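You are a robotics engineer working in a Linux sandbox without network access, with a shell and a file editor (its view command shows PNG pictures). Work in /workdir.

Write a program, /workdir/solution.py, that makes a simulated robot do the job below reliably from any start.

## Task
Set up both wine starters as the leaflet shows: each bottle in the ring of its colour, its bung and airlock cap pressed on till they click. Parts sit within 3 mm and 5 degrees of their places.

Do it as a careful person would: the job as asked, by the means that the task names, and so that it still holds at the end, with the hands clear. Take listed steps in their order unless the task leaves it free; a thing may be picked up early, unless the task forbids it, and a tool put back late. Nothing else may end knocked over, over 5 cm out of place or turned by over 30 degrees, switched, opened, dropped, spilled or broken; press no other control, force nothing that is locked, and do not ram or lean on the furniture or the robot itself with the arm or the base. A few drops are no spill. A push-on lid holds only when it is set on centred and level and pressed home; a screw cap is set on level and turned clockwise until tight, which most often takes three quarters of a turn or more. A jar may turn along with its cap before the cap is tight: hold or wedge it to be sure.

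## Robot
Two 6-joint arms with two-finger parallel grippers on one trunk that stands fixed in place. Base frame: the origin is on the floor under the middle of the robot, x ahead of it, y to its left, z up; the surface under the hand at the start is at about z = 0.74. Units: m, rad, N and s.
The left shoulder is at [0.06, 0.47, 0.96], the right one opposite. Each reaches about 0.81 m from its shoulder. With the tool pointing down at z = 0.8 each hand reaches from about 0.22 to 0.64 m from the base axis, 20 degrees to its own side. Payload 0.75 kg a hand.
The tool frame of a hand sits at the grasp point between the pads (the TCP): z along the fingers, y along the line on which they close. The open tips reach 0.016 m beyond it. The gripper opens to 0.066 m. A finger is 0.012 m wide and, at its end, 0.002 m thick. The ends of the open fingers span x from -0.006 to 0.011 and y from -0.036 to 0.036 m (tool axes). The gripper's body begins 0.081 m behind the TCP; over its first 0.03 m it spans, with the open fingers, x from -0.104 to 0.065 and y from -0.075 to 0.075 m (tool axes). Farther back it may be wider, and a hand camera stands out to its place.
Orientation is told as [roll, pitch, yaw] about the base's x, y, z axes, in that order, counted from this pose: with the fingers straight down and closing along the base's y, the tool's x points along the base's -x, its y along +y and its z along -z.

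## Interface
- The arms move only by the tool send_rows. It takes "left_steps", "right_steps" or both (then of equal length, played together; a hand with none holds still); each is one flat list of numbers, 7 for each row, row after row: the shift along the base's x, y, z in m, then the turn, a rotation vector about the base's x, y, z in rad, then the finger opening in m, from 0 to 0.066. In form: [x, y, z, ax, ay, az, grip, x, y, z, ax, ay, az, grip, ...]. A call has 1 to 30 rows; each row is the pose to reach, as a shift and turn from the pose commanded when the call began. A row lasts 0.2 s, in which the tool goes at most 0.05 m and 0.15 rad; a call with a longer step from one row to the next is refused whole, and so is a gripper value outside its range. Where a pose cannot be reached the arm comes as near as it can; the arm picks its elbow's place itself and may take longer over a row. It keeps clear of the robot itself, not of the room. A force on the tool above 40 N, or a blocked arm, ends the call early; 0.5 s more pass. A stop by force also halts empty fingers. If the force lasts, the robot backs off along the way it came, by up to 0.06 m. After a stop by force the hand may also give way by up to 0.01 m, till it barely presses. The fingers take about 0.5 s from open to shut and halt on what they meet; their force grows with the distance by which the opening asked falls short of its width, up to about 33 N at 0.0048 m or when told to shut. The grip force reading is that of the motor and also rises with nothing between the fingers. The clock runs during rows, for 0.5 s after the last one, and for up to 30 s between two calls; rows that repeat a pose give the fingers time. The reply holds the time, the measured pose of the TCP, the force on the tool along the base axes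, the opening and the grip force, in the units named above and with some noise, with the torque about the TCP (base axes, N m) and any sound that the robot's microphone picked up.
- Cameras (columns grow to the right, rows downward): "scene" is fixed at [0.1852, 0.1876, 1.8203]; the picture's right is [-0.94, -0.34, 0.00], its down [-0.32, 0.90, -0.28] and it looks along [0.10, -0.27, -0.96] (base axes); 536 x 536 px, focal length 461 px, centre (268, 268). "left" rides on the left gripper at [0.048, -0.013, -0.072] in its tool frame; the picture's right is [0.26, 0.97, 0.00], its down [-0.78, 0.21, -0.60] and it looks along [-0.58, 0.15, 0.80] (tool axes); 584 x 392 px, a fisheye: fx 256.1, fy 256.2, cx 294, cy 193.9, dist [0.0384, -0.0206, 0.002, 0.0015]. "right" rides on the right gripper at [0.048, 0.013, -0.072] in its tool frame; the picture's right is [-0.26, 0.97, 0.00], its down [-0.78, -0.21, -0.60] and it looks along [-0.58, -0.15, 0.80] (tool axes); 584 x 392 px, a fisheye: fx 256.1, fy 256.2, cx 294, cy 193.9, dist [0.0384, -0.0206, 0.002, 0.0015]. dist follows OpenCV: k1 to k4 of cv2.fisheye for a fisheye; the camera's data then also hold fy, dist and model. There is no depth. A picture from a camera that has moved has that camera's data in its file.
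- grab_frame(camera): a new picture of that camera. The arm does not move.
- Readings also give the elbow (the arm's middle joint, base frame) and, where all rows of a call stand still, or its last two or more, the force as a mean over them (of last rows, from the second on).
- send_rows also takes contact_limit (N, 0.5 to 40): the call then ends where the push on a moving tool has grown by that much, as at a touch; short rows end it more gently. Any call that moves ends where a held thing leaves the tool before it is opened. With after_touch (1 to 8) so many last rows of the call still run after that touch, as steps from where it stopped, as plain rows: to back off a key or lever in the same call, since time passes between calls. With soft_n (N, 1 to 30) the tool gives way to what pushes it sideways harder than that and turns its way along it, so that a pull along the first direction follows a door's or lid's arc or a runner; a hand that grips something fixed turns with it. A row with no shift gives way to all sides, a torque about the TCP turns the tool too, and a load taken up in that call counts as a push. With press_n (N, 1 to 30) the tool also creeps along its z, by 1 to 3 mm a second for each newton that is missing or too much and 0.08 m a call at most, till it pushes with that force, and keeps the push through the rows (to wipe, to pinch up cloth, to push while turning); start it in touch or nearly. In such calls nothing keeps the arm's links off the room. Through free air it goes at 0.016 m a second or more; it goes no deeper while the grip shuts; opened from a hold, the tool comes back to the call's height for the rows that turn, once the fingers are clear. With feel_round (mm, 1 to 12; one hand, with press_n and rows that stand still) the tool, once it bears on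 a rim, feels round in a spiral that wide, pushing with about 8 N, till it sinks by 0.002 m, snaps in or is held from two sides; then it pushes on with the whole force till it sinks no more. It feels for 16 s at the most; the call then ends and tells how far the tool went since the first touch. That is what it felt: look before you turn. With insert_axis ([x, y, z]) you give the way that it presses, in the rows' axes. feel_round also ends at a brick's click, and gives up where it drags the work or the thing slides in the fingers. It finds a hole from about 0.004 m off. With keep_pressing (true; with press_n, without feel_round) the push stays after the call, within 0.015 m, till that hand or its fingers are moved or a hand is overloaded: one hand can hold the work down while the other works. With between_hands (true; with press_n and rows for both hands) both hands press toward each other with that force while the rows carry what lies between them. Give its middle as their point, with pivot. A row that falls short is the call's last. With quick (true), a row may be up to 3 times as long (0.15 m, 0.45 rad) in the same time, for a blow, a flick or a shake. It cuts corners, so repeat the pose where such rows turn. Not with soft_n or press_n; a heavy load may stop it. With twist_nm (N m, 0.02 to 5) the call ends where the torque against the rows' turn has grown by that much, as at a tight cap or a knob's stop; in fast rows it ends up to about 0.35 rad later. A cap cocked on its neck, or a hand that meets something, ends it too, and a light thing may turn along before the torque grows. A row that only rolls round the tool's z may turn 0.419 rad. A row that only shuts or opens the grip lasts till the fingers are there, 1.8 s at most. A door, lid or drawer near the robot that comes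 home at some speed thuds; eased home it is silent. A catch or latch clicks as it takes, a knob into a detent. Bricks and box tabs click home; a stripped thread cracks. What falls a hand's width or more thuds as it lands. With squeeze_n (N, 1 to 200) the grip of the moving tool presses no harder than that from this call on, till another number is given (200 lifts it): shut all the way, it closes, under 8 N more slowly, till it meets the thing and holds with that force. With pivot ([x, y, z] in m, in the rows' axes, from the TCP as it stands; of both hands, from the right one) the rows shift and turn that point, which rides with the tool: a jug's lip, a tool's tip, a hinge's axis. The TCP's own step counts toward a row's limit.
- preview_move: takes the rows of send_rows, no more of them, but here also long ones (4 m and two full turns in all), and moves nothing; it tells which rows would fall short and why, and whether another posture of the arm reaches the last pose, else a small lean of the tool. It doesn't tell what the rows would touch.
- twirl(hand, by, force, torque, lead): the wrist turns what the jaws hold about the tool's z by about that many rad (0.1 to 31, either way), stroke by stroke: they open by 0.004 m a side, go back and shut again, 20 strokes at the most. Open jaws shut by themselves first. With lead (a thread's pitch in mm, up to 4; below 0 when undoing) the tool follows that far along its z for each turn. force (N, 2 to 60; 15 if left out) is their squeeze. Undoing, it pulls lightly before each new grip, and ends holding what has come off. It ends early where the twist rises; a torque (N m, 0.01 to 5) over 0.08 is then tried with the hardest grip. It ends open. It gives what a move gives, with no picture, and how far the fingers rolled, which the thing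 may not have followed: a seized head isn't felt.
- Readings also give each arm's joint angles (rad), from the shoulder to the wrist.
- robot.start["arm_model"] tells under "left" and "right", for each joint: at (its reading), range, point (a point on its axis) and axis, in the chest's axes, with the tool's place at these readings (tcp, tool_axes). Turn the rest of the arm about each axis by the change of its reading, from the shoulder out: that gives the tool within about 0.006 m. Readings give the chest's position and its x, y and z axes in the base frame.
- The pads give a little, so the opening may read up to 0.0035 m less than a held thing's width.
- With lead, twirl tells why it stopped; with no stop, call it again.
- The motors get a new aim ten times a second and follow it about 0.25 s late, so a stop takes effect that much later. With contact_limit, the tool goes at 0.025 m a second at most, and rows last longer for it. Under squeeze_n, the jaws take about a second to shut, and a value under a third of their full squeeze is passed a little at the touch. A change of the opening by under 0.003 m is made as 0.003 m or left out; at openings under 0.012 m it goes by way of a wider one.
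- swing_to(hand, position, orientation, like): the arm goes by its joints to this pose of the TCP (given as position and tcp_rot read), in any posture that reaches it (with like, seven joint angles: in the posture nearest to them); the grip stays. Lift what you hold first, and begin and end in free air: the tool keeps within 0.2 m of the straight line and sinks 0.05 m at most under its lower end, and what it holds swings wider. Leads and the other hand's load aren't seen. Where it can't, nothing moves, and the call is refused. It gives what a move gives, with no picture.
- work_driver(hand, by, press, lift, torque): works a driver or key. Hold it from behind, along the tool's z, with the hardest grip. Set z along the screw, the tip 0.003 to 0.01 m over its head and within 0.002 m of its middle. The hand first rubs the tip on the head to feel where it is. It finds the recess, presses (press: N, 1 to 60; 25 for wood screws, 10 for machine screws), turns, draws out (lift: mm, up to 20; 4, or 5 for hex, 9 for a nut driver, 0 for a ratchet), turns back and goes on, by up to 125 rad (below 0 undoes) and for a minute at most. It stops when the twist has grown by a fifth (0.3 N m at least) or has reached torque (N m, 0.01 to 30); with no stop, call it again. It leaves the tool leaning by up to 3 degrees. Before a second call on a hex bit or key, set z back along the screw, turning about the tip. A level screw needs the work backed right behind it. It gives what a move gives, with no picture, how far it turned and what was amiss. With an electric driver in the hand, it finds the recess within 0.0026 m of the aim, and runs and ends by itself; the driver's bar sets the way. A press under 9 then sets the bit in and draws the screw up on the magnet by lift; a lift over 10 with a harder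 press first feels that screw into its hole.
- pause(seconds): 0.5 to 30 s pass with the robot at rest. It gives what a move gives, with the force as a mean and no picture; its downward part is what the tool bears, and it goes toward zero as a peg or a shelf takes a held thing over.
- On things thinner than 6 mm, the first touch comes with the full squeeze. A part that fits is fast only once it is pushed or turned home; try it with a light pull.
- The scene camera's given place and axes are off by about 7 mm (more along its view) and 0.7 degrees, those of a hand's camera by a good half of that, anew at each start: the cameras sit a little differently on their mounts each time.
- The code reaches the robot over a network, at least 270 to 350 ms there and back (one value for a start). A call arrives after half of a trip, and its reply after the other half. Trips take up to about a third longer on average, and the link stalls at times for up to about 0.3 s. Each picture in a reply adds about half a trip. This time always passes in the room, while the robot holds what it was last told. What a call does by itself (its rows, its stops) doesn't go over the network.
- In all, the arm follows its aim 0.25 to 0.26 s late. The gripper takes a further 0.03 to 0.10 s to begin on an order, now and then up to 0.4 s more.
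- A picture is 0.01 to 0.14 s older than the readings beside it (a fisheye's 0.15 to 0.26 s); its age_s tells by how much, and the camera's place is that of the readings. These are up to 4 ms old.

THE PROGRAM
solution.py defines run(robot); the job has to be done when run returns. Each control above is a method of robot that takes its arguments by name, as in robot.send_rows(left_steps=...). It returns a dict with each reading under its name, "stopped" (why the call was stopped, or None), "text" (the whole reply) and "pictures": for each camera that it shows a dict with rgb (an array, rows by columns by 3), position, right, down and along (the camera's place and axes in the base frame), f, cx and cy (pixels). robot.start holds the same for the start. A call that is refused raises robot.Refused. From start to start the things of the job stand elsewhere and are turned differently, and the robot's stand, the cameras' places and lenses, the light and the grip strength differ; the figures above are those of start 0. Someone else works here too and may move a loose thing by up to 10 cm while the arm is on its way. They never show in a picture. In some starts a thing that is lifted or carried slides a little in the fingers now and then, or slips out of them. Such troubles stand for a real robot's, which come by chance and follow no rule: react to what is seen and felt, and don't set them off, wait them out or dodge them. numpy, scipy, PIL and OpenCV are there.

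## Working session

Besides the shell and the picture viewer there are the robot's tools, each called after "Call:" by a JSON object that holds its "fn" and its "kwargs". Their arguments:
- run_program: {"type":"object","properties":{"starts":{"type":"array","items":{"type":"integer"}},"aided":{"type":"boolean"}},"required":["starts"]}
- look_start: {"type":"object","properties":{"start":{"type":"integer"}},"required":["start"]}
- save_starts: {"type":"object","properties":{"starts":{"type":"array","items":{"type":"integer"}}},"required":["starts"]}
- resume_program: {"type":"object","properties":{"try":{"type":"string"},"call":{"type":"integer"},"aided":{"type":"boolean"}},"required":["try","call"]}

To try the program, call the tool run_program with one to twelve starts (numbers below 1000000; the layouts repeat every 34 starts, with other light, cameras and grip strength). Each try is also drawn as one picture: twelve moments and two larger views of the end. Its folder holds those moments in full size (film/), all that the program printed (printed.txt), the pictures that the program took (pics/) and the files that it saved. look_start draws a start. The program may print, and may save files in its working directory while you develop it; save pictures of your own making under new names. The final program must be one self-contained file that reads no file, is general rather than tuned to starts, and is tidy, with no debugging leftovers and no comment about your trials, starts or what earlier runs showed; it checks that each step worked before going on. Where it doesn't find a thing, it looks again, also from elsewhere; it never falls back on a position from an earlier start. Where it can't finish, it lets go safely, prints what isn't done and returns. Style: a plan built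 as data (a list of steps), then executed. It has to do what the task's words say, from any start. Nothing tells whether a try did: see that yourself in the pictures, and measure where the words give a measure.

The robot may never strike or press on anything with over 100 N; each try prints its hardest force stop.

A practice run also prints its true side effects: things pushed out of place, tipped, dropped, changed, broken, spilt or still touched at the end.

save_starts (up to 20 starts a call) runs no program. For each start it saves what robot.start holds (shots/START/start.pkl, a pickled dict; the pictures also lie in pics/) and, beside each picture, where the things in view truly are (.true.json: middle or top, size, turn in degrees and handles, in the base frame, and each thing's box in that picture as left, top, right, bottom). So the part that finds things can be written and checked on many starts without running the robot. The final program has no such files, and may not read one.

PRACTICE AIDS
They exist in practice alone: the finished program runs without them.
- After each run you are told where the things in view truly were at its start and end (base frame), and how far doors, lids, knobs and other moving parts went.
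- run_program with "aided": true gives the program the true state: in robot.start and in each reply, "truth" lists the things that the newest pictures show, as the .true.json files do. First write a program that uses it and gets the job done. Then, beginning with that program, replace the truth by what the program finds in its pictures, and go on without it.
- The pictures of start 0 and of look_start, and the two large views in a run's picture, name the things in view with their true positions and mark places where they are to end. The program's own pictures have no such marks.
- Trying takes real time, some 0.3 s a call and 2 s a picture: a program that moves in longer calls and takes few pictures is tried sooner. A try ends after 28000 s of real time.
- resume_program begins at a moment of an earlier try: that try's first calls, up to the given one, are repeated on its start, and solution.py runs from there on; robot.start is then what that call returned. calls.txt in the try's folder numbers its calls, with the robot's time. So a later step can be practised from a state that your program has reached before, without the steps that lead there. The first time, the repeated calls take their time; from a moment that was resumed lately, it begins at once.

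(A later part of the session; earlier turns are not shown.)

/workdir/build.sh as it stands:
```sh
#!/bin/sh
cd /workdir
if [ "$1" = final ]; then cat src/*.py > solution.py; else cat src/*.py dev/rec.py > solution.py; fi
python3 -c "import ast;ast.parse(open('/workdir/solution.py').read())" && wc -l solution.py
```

View /workdir/runs/023_start14/film.png

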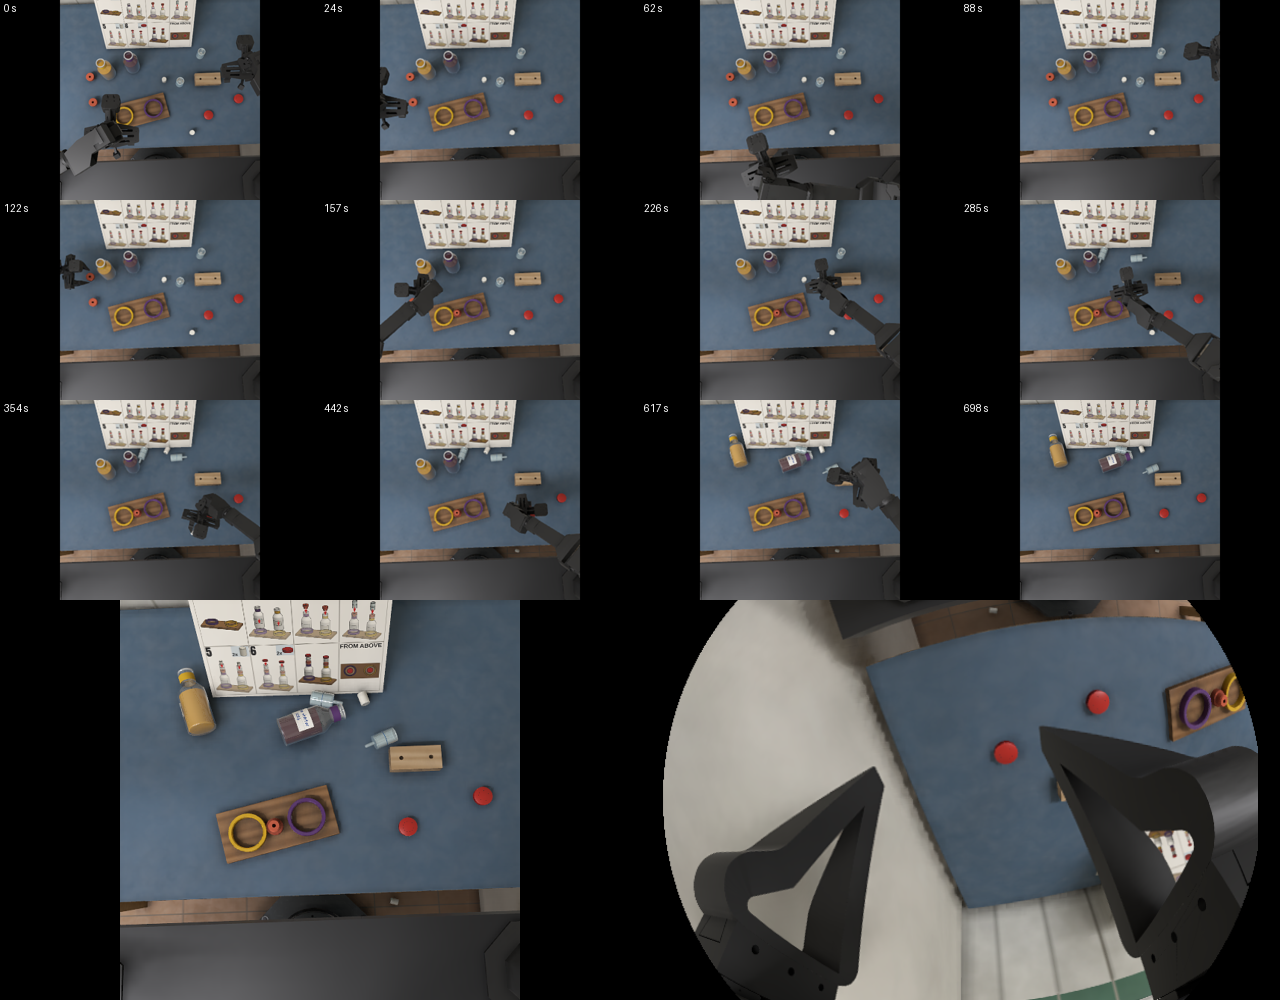

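```bash
cd /workdir && ./build.sh && wc -l src/*.py && cat src/00_head.py src/10_shapes.py src/20_arm.py
```

```text
1938 solution.py
  115 src/00_head.py
  170 src/10_shapes.py
  248 src/20_arm.py
  179 src/30_sight.py
  271 src/40_survey.py
  164 src/45_world.py
  216 src/50_space.py
  422 src/60_skills.py
   51 src/70_plan.py
 1836 total
"""Set up two wine starters: bottle, bung, airlock, bell and cap in each ring of the board.

The hand cameras survey the table and calibrate the arms. Each part is then found by fitting its
outline, gripped, aligned over its seat while the other hand watches, put in and checked.
Lengths are in metres and angles in radians; poses are in the base frame unless said otherwise.
"""
import itertools
from collections import Counter
from dataclasses import dataclass, field, replace

import cv2
import numpy as np
from scipy import ndimage
from scipy.optimize import least_squares
from scipy.spatial.distance import cdist
from scipy.spatial.transform import Rotation

MM = 0.001
DEG = np.pi / 180
UP = np.array([0.0, 0.0, 1.0])
TABLE, BOARD_TOP = 0.74, 0.754


class Trouble(Exception):
    """A step went wrong in a way that calls for a new look and another try."""


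class Overload(Trouble):
    """The robot ended a move because of the force that it read."""


# ---------------------------------------------------------------- geometry

def norm(v):
    return np.linalg.norm(v, axis=-1)


def unit(v):
    v = np.asarray(v, float)
    return v / (norm(v)[..., None] + 1e-12)


def turn(rotvec):
    return Rotation.from_rotvec(rotvec).as_matrix()


def rotvec(matrix):
    return Rotation.from_matrix(matrix).as_rotvec()


def about_z(angle):
    c, s = np.cos(angle), np.sin(angle)
    return np.array([[c, -s, 0], [s, c, 0], [0, 0, 1]])


def about_y(angle):
    c, s = np.cos(angle), np.sin(angle)
    return np.array([[c, 0, s], [0, 1, 0], [-s, 0, c]])


def angle_between(a, b):
    return np.arctan2(norm(np.cross(a, b)), np.dot(a, b))


def turn_onto(a, b):
    """The smallest rotation that takes direction a to direction b."""
    side = np.cross(a, b)
    if norm(side) < 1e-9:
        side = np.cross(a, [0.6, 0.8, 0.1])
    return turn(unit(side) * angle_between(a, b))


def bearing(v):
    return np.arctan2(v[1], v[0])


def level(v):
    """The horizontal part of a vector."""
    return v * np.array([1.0, 1.0, 0.0])


def grid(*axes):
    """All combinations of the values, one per row."""
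    return np.stack(np.meshgrid(*axes, indexing="ij"), -1).reshape(-1, len(axes))


@dataclass(frozen=True, eq=False)
class Pose:
    """A position and a rotation; the @ operator chains poses or carries points."""
    p: np.ndarray
    R: np.ndarray = field(default_factory=lambda: np.eye(3))

    def __matmul__(self, other):
        if isinstance(other, Pose):
            return Pose(self.p + self.R @ other.p, self.R @ other.R)
        return np.asarray(other) @ self.R.T + self.p

    @property
    def axis(self):
        return self.R[:, 2]

    def inverse(self):
        return Pose(-self.R.T @ self.p, self.R.T)

    def shifted(self, shift):
        return Pose(self.p + shift, self.R)

    def turned(self, rotation, pivot):
        return Pose(pivot + rotation @ (self.p - pivot), rotation @ self.R)

    def nudged(self, change):
        """Shifted by the first three numbers and turned by the last three, in its own axes."""
        return self @ Pose(np.asarray(change[:3]), turn(change[3:]))


# ---------------------------------------------------------------- shapes

@dataclass(frozen=True)
class Drum:
    """A cylinder round a thing's axis, in millimetres. Its form says which edges show: the
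    outline of a solid, the near side of a sleeve, both circles of a face, and none of glass."""
    bottom: float
    top: float
    radius: float
    colour: str = ""
    form: str = "solid"
    bore: float = 0.0


def bottle_shape(wine, band):
    return (Drum(5, 95, 30.1, wine), Drum(130, 147, 19.1, band, "sleeve"),
            Drum(156.5, 156.5, 19.9, "white", "face", 14.7), Drum(0, 105, 34, form="glass"),
            Drum(105, 120, 28, form="glass"), Drum(120, 156, 20.5, form="glass"))


SHAPES = {
    "purple ring": (Drum(0, 18, 43.4, "purple", bore=36),),
    "yellow ring": (Drum(0, 18, 43.4, "yellow", bore=36),),
    "plum bottle": bottle_shape("plum", "purple"),
    "apple bottle": bottle_shape("apple", "yellow"),
    "bung": (Drum(0, 2, 12.2, "red"), Drum(2, 16, 13.6, "red"), Drum(16, 29, 18.8, "red"),
             Drum(29, 29, 5, "dark", "face")),
    "airlock": (Drum(0, 23, 3.8, "pale"), Drum(23, 78, 17.2, "pale", bore=14.9),
                Drum(46.8, 48.3, 17.3, "dark", "sleeve"), Drum(27, 61, 5, "dark", "sleeve"),
                Drum(77, 77, 18.1, "white", "face", 14.9)),
    "bell": (Drum(0.8, 29.1, 11, "pale"),),
    "cap": (Drum(0, 12, 21.5, "red"),),
}


@dataclass(eq=False)
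class Thing:
    """A round thing; its pose is that of the middle of its foot, with z along its axis."""
    name: str
    pose: Pose

    @property
    def drums(self):
        return SHAPES[self.name]

    @property
    def height(self):
        return max(drum.top for drum in self.drums) * MM

    @property
    def radius(self):
        return max(drum.radius for drum in self.drums) * MM

    @property
    def middle(self):
        return self.pose @ [0, 0, self.height / 2]

    @property
    def surface(self):
        """Points on its surface, in its own frame."""
        return MM * np.array([(drum.radius * np.cos(angle), drum.radius * np.sin(angle), height)
                              for drum in self.drums if drum.form in ("solid", "glass")
                              for height in np.linspace(drum.bottom, drum.top, int((drum.top - drum.bottom) / 30) + 2)
                              for angle in np.arange(0, 360, 40) * DEG])

    def distance(self, points):
        """How far points are from its surface."""
        local = self.pose.inverse() @ points / MM
        radius, height = norm(local[..., :2]), local[..., 2]
        gaps = [(radius - drum.radius, np.maximum(drum.bottom - height, height - drum.top))
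                for drum in self.drums]
        return MM * np.min([np.where((a > 0) & (b > 0), np.hypot(a, b), np.maximum(a, b))
                            for a, b in gaps], axis=0)

    def pierced(self, points, eye, behind=False):
        """Whether it stands between points and the eye or, if that is asked too, behind them."""
        start = self.pose.inverse() @ points / MM
        way = self.pose.inverse() @ eye / MM - start + 1e-9
        closest = -(start * way)[:, :2].sum(1) / (way * way)[:, :2].sum(1)
        hit = np.zeros(len(points), bool)
        for drum in self.drums:
            if drum.form != "face" and not (drum.form == "glass" and behind):
                ends = (np.array([[drum.bottom], [drum.top]]) - start[:, 2]) / way[:, 2]
                first, last = np.maximum(ends.min(0), -9 if behind else 0), np.minimum(ends.max(0), 1)
                at = np.array([np.clip(closest, first, last), first, last])
                radii = norm(start[:, :2] + at[..., None] * way[:, :2])
                hit |= (first < last) & (radii[0] < drum.radius) & (radii[1:].max(0) > drum.bore)
        return hit

    def lines(self, view):
        """Its edges in a view as (colour, points, directions along them, directions outward)."""
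        eye = self.pose.inverse() @ view.pose.p / MM
        spacing = max(norm(view.pose.p - self.middle) / MM * 3 / view.focal[0], 1.0)
        for drum in self.drums:
            for points, along, outward in drum_edges(drum, eye, spacing):
                points, keep = self.pose @ (points * MM), slice(None)
                along, outward = along @ self.pose.R.T, outward @ self.pose.R.T
                if drum.form == "solid":
                    keep = ~self.pierced(points + 0.04 * MM * outward, view.pose.p, behind=True)
                yield drum.colour, points[keep], along[keep], outward[keep]


def drum_edges(drum, eye, spacing):
    """The circles and flanks of a drum that may show from the eye, in the drum's own frame."""
    if drum.form == "glass" or (drum.form == "face" and eye[2] < drum.top + 0.15 * norm(eye[:2])):
        return
    ends = [(drum.top, 1)] + [(drum.bottom, -1)] * (drum.form != "face")
    for (height, end), (radius, side) in itertools.product(ends, [(drum.radius, 1), (drum.bore, -1)]):
        if radius:
            angles = np.linspace(0, 2 * np.pi, int(max(2 * np.pi * radius / spacing, 12)), False)
            out = np.column_stack([np.cos(angles), np.sin(angles), 0 * angles])
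            if drum.form == "sleeve":
                out = out[out @ eye > radius + 0.15 * norm(eye[:2])]
            outward = side * out * (drum.form != "sleeve") + end * UP * (drum.form != "face")
            yield radius * out + height * UP, np.cross(UP, out), outward
    heights = np.arange(drum.bottom + spacing / 2, drum.top - spacing / 4, spacing)
    if len(heights) > 1 and norm(eye[:2]) > 1.05 * drum.radius:
        for side in (-1, 1):
            out = about_z(bearing(eye) + side * np.arccos(drum.radius / norm(eye[:2])))[:, 0]
            ones = np.ones((len(heights), 1))
            yield drum.radius * out + heights[:, None] * UP, ones * UP, ones * out


@dataclass(eq=False)
class Block:
    """A convex obstacle, given by the planes of its faces (outward normal, distance)."""
    pose: Pose
    faces: np.ndarray

    def distance(self, points):
        return ((self.pose.inverse() @ points) @ self.faces[:, :3].T - self.faces[:, 3]).max(-1)

    def pierced(self, points, eye):
        start = (self.pose.inverse() @ points) @ self.faces[:, :3].T - self.faces[:, 3]
        rate = (self.pose.inverse() @ eye) @ self.faces[:, :3].T - self.faces[:, 3] - start + 1e-12
        crossing = -start / rate
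        return np.where(rate < 0, crossing, 0).max(1).clip(0) < np.where(rate > 0, crossing, 1).min(1).clip(None, 1)


def box_faces(length, width, height):
    return np.column_stack([np.vstack([np.eye(3), -np.eye(3)]),
                            [length / 2, width / 2, height, length / 2, width / 2, 0]])


def finger_blocks(tool, gap):
    """The two fingers of a hand as wedges, a little larger than they are."""
    return [Block(tool, np.array([[0, 0, 1, 17.5 * MM], [0, 0, -1, 0.11], [0, -side, 0, -gap / 2 + 0.7 * MM],
                                  [0, side, 0.45, gap / 2 + 11 * MM], [1, 0, 0.27, 13.5 * MM],
                                  [-1, 0, 0.38, 9 * MM]]))
            for side in (-1, 1)]


@dataclass(eq=False)
class Fingers:
    """The edges of a hand's fingers that its own camera sees against the background."""
    pose: Pose
    # From, to and outward in the tool frame, with y counted from the pad; millimetres.
    EDGES = (((9.0, 3.5, 13.2), (14.14, 14.17, -12), (2, 1, 1), 12),
             ((5.55, 0.03, 16), (0.4, 0.01, 16), (0, -1, 1), 6),
             ((-2.19, 0.24, 13.54), (-15.96, 4.03, -25), (-2, -1, 0), 14))

    def lines(self, view):
        for (start, end, outward, count), side in itertools.product(self.EDGES, (-1, 1)):
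            mirror = np.array([1, side, 1])
            points = (np.linspace(start, end, count) * MM + [0, view.gap / 2, 0]) * mirror
            along, outward = (np.tile(self.pose.R @ (v * mirror), (count, 1))
                              for v in (unit(np.subtract(end, start)), unit(outward)))
            yield "dark", self.pose @ points, along, outward


# ---------------------------------------------------------------- arms

FINGERS_DOWN = np.diag([-1.0, 1.0, -1.0])
UPPER_ARM, ELBOW_BEND, FOREARM, HAND = np.hypot(0.3, 0.06), np.arctan2(0.06, 0.3), 0.3, 0.1997
JOINT_SIGNS = {"left": np.array([-1, 1, 1, -1, 1, -1]), "right": np.ones(6)}
# The joints are kept clear of their ends and of the stretched elbow and wrist.
JOINTS_LOW = np.array([-2.6, -1.6, 0.56, -2.8, 0.3, -2.85])
JOINTS_HIGH = np.array([2.6, 1.15, 2.85, 2.8, 2.12, 2.85])
FRICTION = np.array([4.3, 3.7, 5.2, 2.0, 1.6, 2.0]) * 1e-3  # the lag of a joint behind its aim
LOAD_FRICTION = np.array([0, 1.5, 0.5, 0, 0, 0]) * 1e-3  # further lag per N m
SOFTNESS = np.array([4.3, 4.3, 3.6, 13.0, 13.0, 40.0]) * 1e-3  # rad per N m
LINK_WEIGHTS = (5.0, 4.5, 2.0, 0.7)  # N at the elbow, the wrist, the pads and the hand's back
# What the readings miss: the offsets of the six joints, then the flex of three links in rad per N m.
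ERRORS_USUAL = np.array([0, 0, 0, 0, 0, 0, 1.2e-3, 2e-3, 3e-3])
ERRORS_SPREAD = np.array([1.7 * DEG] * 6 + [1e-3, 1.5e-3, 3e-3])
OPEN = 0.066
PAD = np.array([3, 0, 10]) * MM  # the point between the pads where parts are held


def tool_axes(yaw, pitch):
    """Fingers down, swung forward by the pitch and then turned by the yaw."""
    return about_z(yaw) @ about_y(-pitch) @ FINGERS_DOWN


class Arm:
    """One arm with its hand camera. Joint angles are as the motors read them, poses are true."""

    def __init__(self, robot, side):
        self.robot, self.side = robot, side
        start = robot.start
        self.shoulder = np.round(start["chest position"], 3) + start["arm_model"][side]["point"][1]
        self.errors = ERRORS_USUAL
        self.bias = np.zeros(6)
        self.opening, self.payload = OPEN, 0.0
        self.held = None  # the part in the hand, with its pose in the tool frame
        self.balance = np.ones(3, np.float32)  # the gains that take out the camera's colour cast
        self.read(start)
        self.aim = self.q + self.droop(self.q)
        self.mount = self.chain(self.q)[0].inverse() @ camera_pose(start["pictures"][side])

    def chain(self, q):
        """The tool pose, the joint axes and a point on each axis, for exact joint angles."""
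        waist = about_z(q[0])
        elbow = self.shoulder + UPPER_ARM * waist @ about_y(q[1] + ELBOW_BEND)[:, 2]
        forearm = waist @ about_y(q[1] + q[2])
        wrist = elbow + FOREARM * forearm[:, 2]
        rolled = forearm @ about_z(q[3])
        hand = rolled @ about_y(q[4]) @ about_z(q[5])
        axes = np.array([UP, waist[:, 1], waist[:, 1], forearm[:, 2], rolled[:, 1], hand[:, 2]])
        points = np.array([self.shoulder, self.shoulder, elbow, wrist, wrist, wrist])
        return Pose(wrist + HAND * hand[:, 2], hand), axes, points

    def jacobian(self, q, point=None):
        tool, axes, points = self.chain(q)
        return np.hstack([np.cross(axes, (tool.p if point is None else point) - points), axes]).T

    def gravity(self, q, payload=0.0):
        """The torque of the arm's and a payload's weight on each joint."""
        tool, axes, points = self.chain(q)
        places = np.array([points[2], points[3], tool @ PAD, tool @ [-0.1, 0, -0.1]])
        weights = np.tile(np.add(LINK_WEIGHTS, [0, 0, payload, 0]), (6, 1))
        weights[2:, 0] = 0
        arms = weights @ places - weights.sum(1)[:, None] * points
        return arms[:, 0] * axes[:, 1] - arms[:, 1] * axes[:, 0]

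    def droop(self, q):
        """What has to be added to a joint's aim for it to stand at q."""
        return self.bias - SOFTNESS * self.gravity(q, self.payload)

    def lag(self, q):
        return FRICTION + LOAD_FRICTION * np.abs(self.gravity(q, self.payload))

    def deviation(self, q, errors=None):
        """By how much the true joint angles differ from their readings."""
        errors = self.errors if errors is None else errors
        return errors[:6] + self.gravity(q) * [0, errors[6], errors[7], errors[8], errors[8], 0]

    def pose(self, q=None, errors=None):
        q = self.q if q is None else q
        return self.chain(q + self.deviation(q, errors))[0]

    def solve(self, pose, margin=0.0):
        """The joint readings for a tool pose, or None where the arm cannot take it well."""
        wrist = pose.p - HAND * pose.axis - self.shoulder
        cosine = (wrist @ wrist - UPPER_ARM ** 2 - FOREARM ** 2) / (2 * UPPER_ARM * FOREARM)
        if abs(cosine) > 1:
            return None
        bend, waist = np.arccos(cosine), bearing(wrist)
        lean = np.arctan2(np.hypot(wrist[0], wrist[1]), wrist[2]) - ELBOW_BEND
        lean -= np.arctan2(FOREARM * np.sin(bend), UPPER_ARM + FOREARM * cosine)
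        rest = (about_z(waist) @ about_y(lean + bend + ELBOW_BEND)).T @ pose.R
        q = np.array([waist, lean, bend + ELBOW_BEND, bearing(rest[:, 2]),
                      np.arccos(np.clip(rest[2, 2], -1, 1)), np.arctan2(rest[2, 1], -rest[2, 0])])
        q -= self.deviation(q)
        return q if np.all((q > JOINTS_LOW + margin) & (q < JOINTS_HIGH - margin)) else None

    def heading(self, point):
        return bearing(point - self.shoulder)

    def read(self, reply):
        """Take in a reply. The coarse joint readings are refined by the finer pose reading."""
        q = np.delete(reply[self.side + "_joint angles"], 2) * JOINT_SIGNS[self.side]
        tool = self.chain(q)[0]
        axes = Rotation.from_euler("xyz", reply[self.side + "_tcp_rot"]).as_matrix() @ FINGERS_DOWN
        miss = np.r_[reply[self.side + "_position"] - tool.p, rotvec(axes @ tool.R.T)]
        self.q = q + self.joint_step(q, miss, [0.1 * MM] * 3 + [1.5e-3] * 3, 0.55e-3)
        self.gap = reply[self.side + "_finger_gap"]
        self.force = np.array(reply[self.side + "_force"])

    def joint_step(self, q, miss, miss_spread, joint_spread, point=None):
        """The joint motion that best makes up for a miss in position and rotation."""
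        jacobian = self.jacobian(q, point)
        weighted = jacobian.T / np.square(miss_spread)
        stiffness = np.eye(6) / np.square(joint_spread)
        return np.linalg.solve(weighted @ jacobian + stiffness, weighted @ miss)

    def rows(self, aims):
        start = self.chain(self.aim)[0]
        poses = [self.chain(aim)[0] for aim in aims]
        return [float(value) for pose in poses
                for value in (*(pose.p - start.p), *rotvec(pose.R @ start.R.T), self.opening)]

    def send(self, aims, **options):
        """Play joint aims, one per row."""
        for first in range(0, len(aims), 30):
            batch = aims[first:first + 30]
            reply = self.robot.send_rows(**{self.side + "_steps": self.rows(batch)}, **options)
            self.robot.take_in(reply)
            self.aim = batch[-1]
            if reply["stopped"] or any("out of reach" in key for key in reply):
                self.aim = self.q
                self.swing(self.q)
                kind = Overload if "force" in str(reply["stopped"]) else Trouble
                raise kind(f"the {self.side} arm was {reply['stopped'] or 'out of reach'}")

    def follow(self, path, speed=1.0):
        """Run through closely spaced joint positions. Friction alone can set off the force stop
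        of a stretched arm, so after one such stop the rest is tried more slowly."""
        try:
            self.sweep(path, speed)
        except Overload:
            self.sweep(path[norm(np.array(path) - self.q).argmin():], speed / 2)

    def sweep(self, path, speed):
        """Play a path smoothly, with the aims ahead of friction and droop."""
        path = np.array([self.q, *path])
        poses = [self.chain(q)[0] for q in path]
        lengths = [max(norm(b.p - a.p) / 0.03, norm(rotvec(b.R @ a.R.T)) / 0.09, step / 0.12, 1e-6)
                   for a, b, step in zip(poses, poses[1:], np.abs(np.diff(path, axis=0)).max(1))]
        marks = np.r_[0, np.cumsum(lengths)] / speed
        count = int(marks[-1] + 3)
        pace = np.minimum(np.minimum(np.arange(count), np.arange(count)[::-1]) + 0.6, 2.6)
        stops = np.cumsum(pace) / pace.sum() * marks[-1]
        aims, way, last = [], np.zeros(6), self.q
        for q in np.array([np.interp(stops, marks, joint) for joint in path.T]).T:
            moving = np.abs(q - last) > 1e-3
            way, last = np.where(moving, np.sign(q - last), way), np.where(moving, q, last)
            aims.append(q + self.droop(q) + way * self.lag(q))
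        self.send(aims + aims[-1:])
        self.bias = self.bias + 0.3 * np.clip(path[-1] - self.q, -0.015, 0.015) * np.abs(way)

    def line(self, start, goal):
        """Joint positions along a straight move of the tool, or None if it cannot be made."""
        twist = rotvec(goal.R @ start.R.T)
        count = int(max(norm(goal.p - start.p) / 0.015, norm(twist) / 0.08) + 1)
        path = [self.solve(Pose(start.p + share * (goal.p - start.p), turn(share * twist) @ start.R))
                for share in np.arange(1, count + 1) / count]
        if any(q is None for q in path) or (count > 1 and np.abs(np.diff(path, axis=0)).max() > 0.6):
            return None
        return path

    def glide(self, goal, speed=0.4):
        path = self.line(self.pose(), goal)
        if path is None:
            raise Trouble(f"the {self.side} arm cannot make a move")
        self.follow(path, speed)

    def miss(self, goal, point):
        """The shift of a point of the tool, and the turn, that are left to reach a pose."""
        pose = self.pose()
        return np.r_[goal @ point - pose @ point, rotvec(goal.R @ pose.R.T)]

    def step(self, goal, point):
        """Make one small move toward a pose and learn from how it came out."""
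        spread = [0.15 * MM, 0.15 * MM, 0.4 * MM] + [5e-3] * 3
        change = self.joint_step(self.q, self.miss(goal, point), spread, 4e-3, self.pose() @ point)
        before, wanted = self.q, self.q + change
        lead = np.sign(change) * (np.abs(change) > 0.6e-3) * self.lag(wanted)
        self.ramp(wanted + self.droop(wanted) + lead)
        stuck = (self.q - before) * change < 0.3 * change ** 2
        self.bias = self.bias + 0.35 * (wanted - self.q) + 0.15 * stuck * lead

    def settle(self, goal, point, tolerance, tries=8):
        """Edge a point of the tool to its goal; in height, thrice the tolerance will do."""
        for _ in range(tries):
            miss = self.miss(goal, point)
            if norm(miss[:3] * [1, 1, 1 / 3]) < tolerance and norm(miss[3:]) < 1.6 * DEG:
                break
            self.step(goal, point)

    def ramp(self, aim):
        count = int(np.abs(aim - self.aim).max() / 0.03) + 1
        self.send([*np.linspace(self.aim, aim, count + 1)[1:], aim])

    def bear(self, payload):
        """Stay in place with another load; a negative one is a push downward."""
        self.payload = payload
        self.ramp(self.q + self.droop(self.q))

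    def grip(self, opening, squeeze=200):
        self.opening = opening
        self.send([self.aim] * 3, squeeze_n=squeeze)

    def swing(self, q):
        """Go by the joints to an absolute position, which also renews the commanded pose."""
        aim = q + self.droop(q)
        pose = self.chain(aim)[0]
        self.robot.take_in(self.robot.swing_to(
            hand=self.side, position=pose.p.tolist(),
            orientation=Rotation.from_matrix(pose.R @ FINGERS_DOWN).as_euler("xyz").tolist(),
            like=np.insert(aim * JOINT_SIGNS[self.side], 2, 0).tolist()))
        self.aim = aim


class Robot:
    """The robot's controls together with its two arms, which are kept up to date."""

    def __init__(self, controls):
        self.controls, self.clicks = controls, 0
        self.arms = [Arm(self, side) for side in ("left", "right")]

    def __getattr__(self, name):
        return getattr(self.controls, name)

    def take_in(self, reply):
        self.clicks += any(sound in str(reply.get("heard")) for sound in ("click", "snap"))
        for arm in self.arms:
            arm.read(reply)

    def other(self, arm):
        return self.arms[arm is self.arms[0]]

    def look(self, *arms):
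        """Let the arms come to rest, then take a picture with each."""
        self.take_in(self.pause(seconds=0.5))
        return [View(self.grab_frame(camera=arm.side)["pictures"][arm.side], arm) for arm in arms]
```

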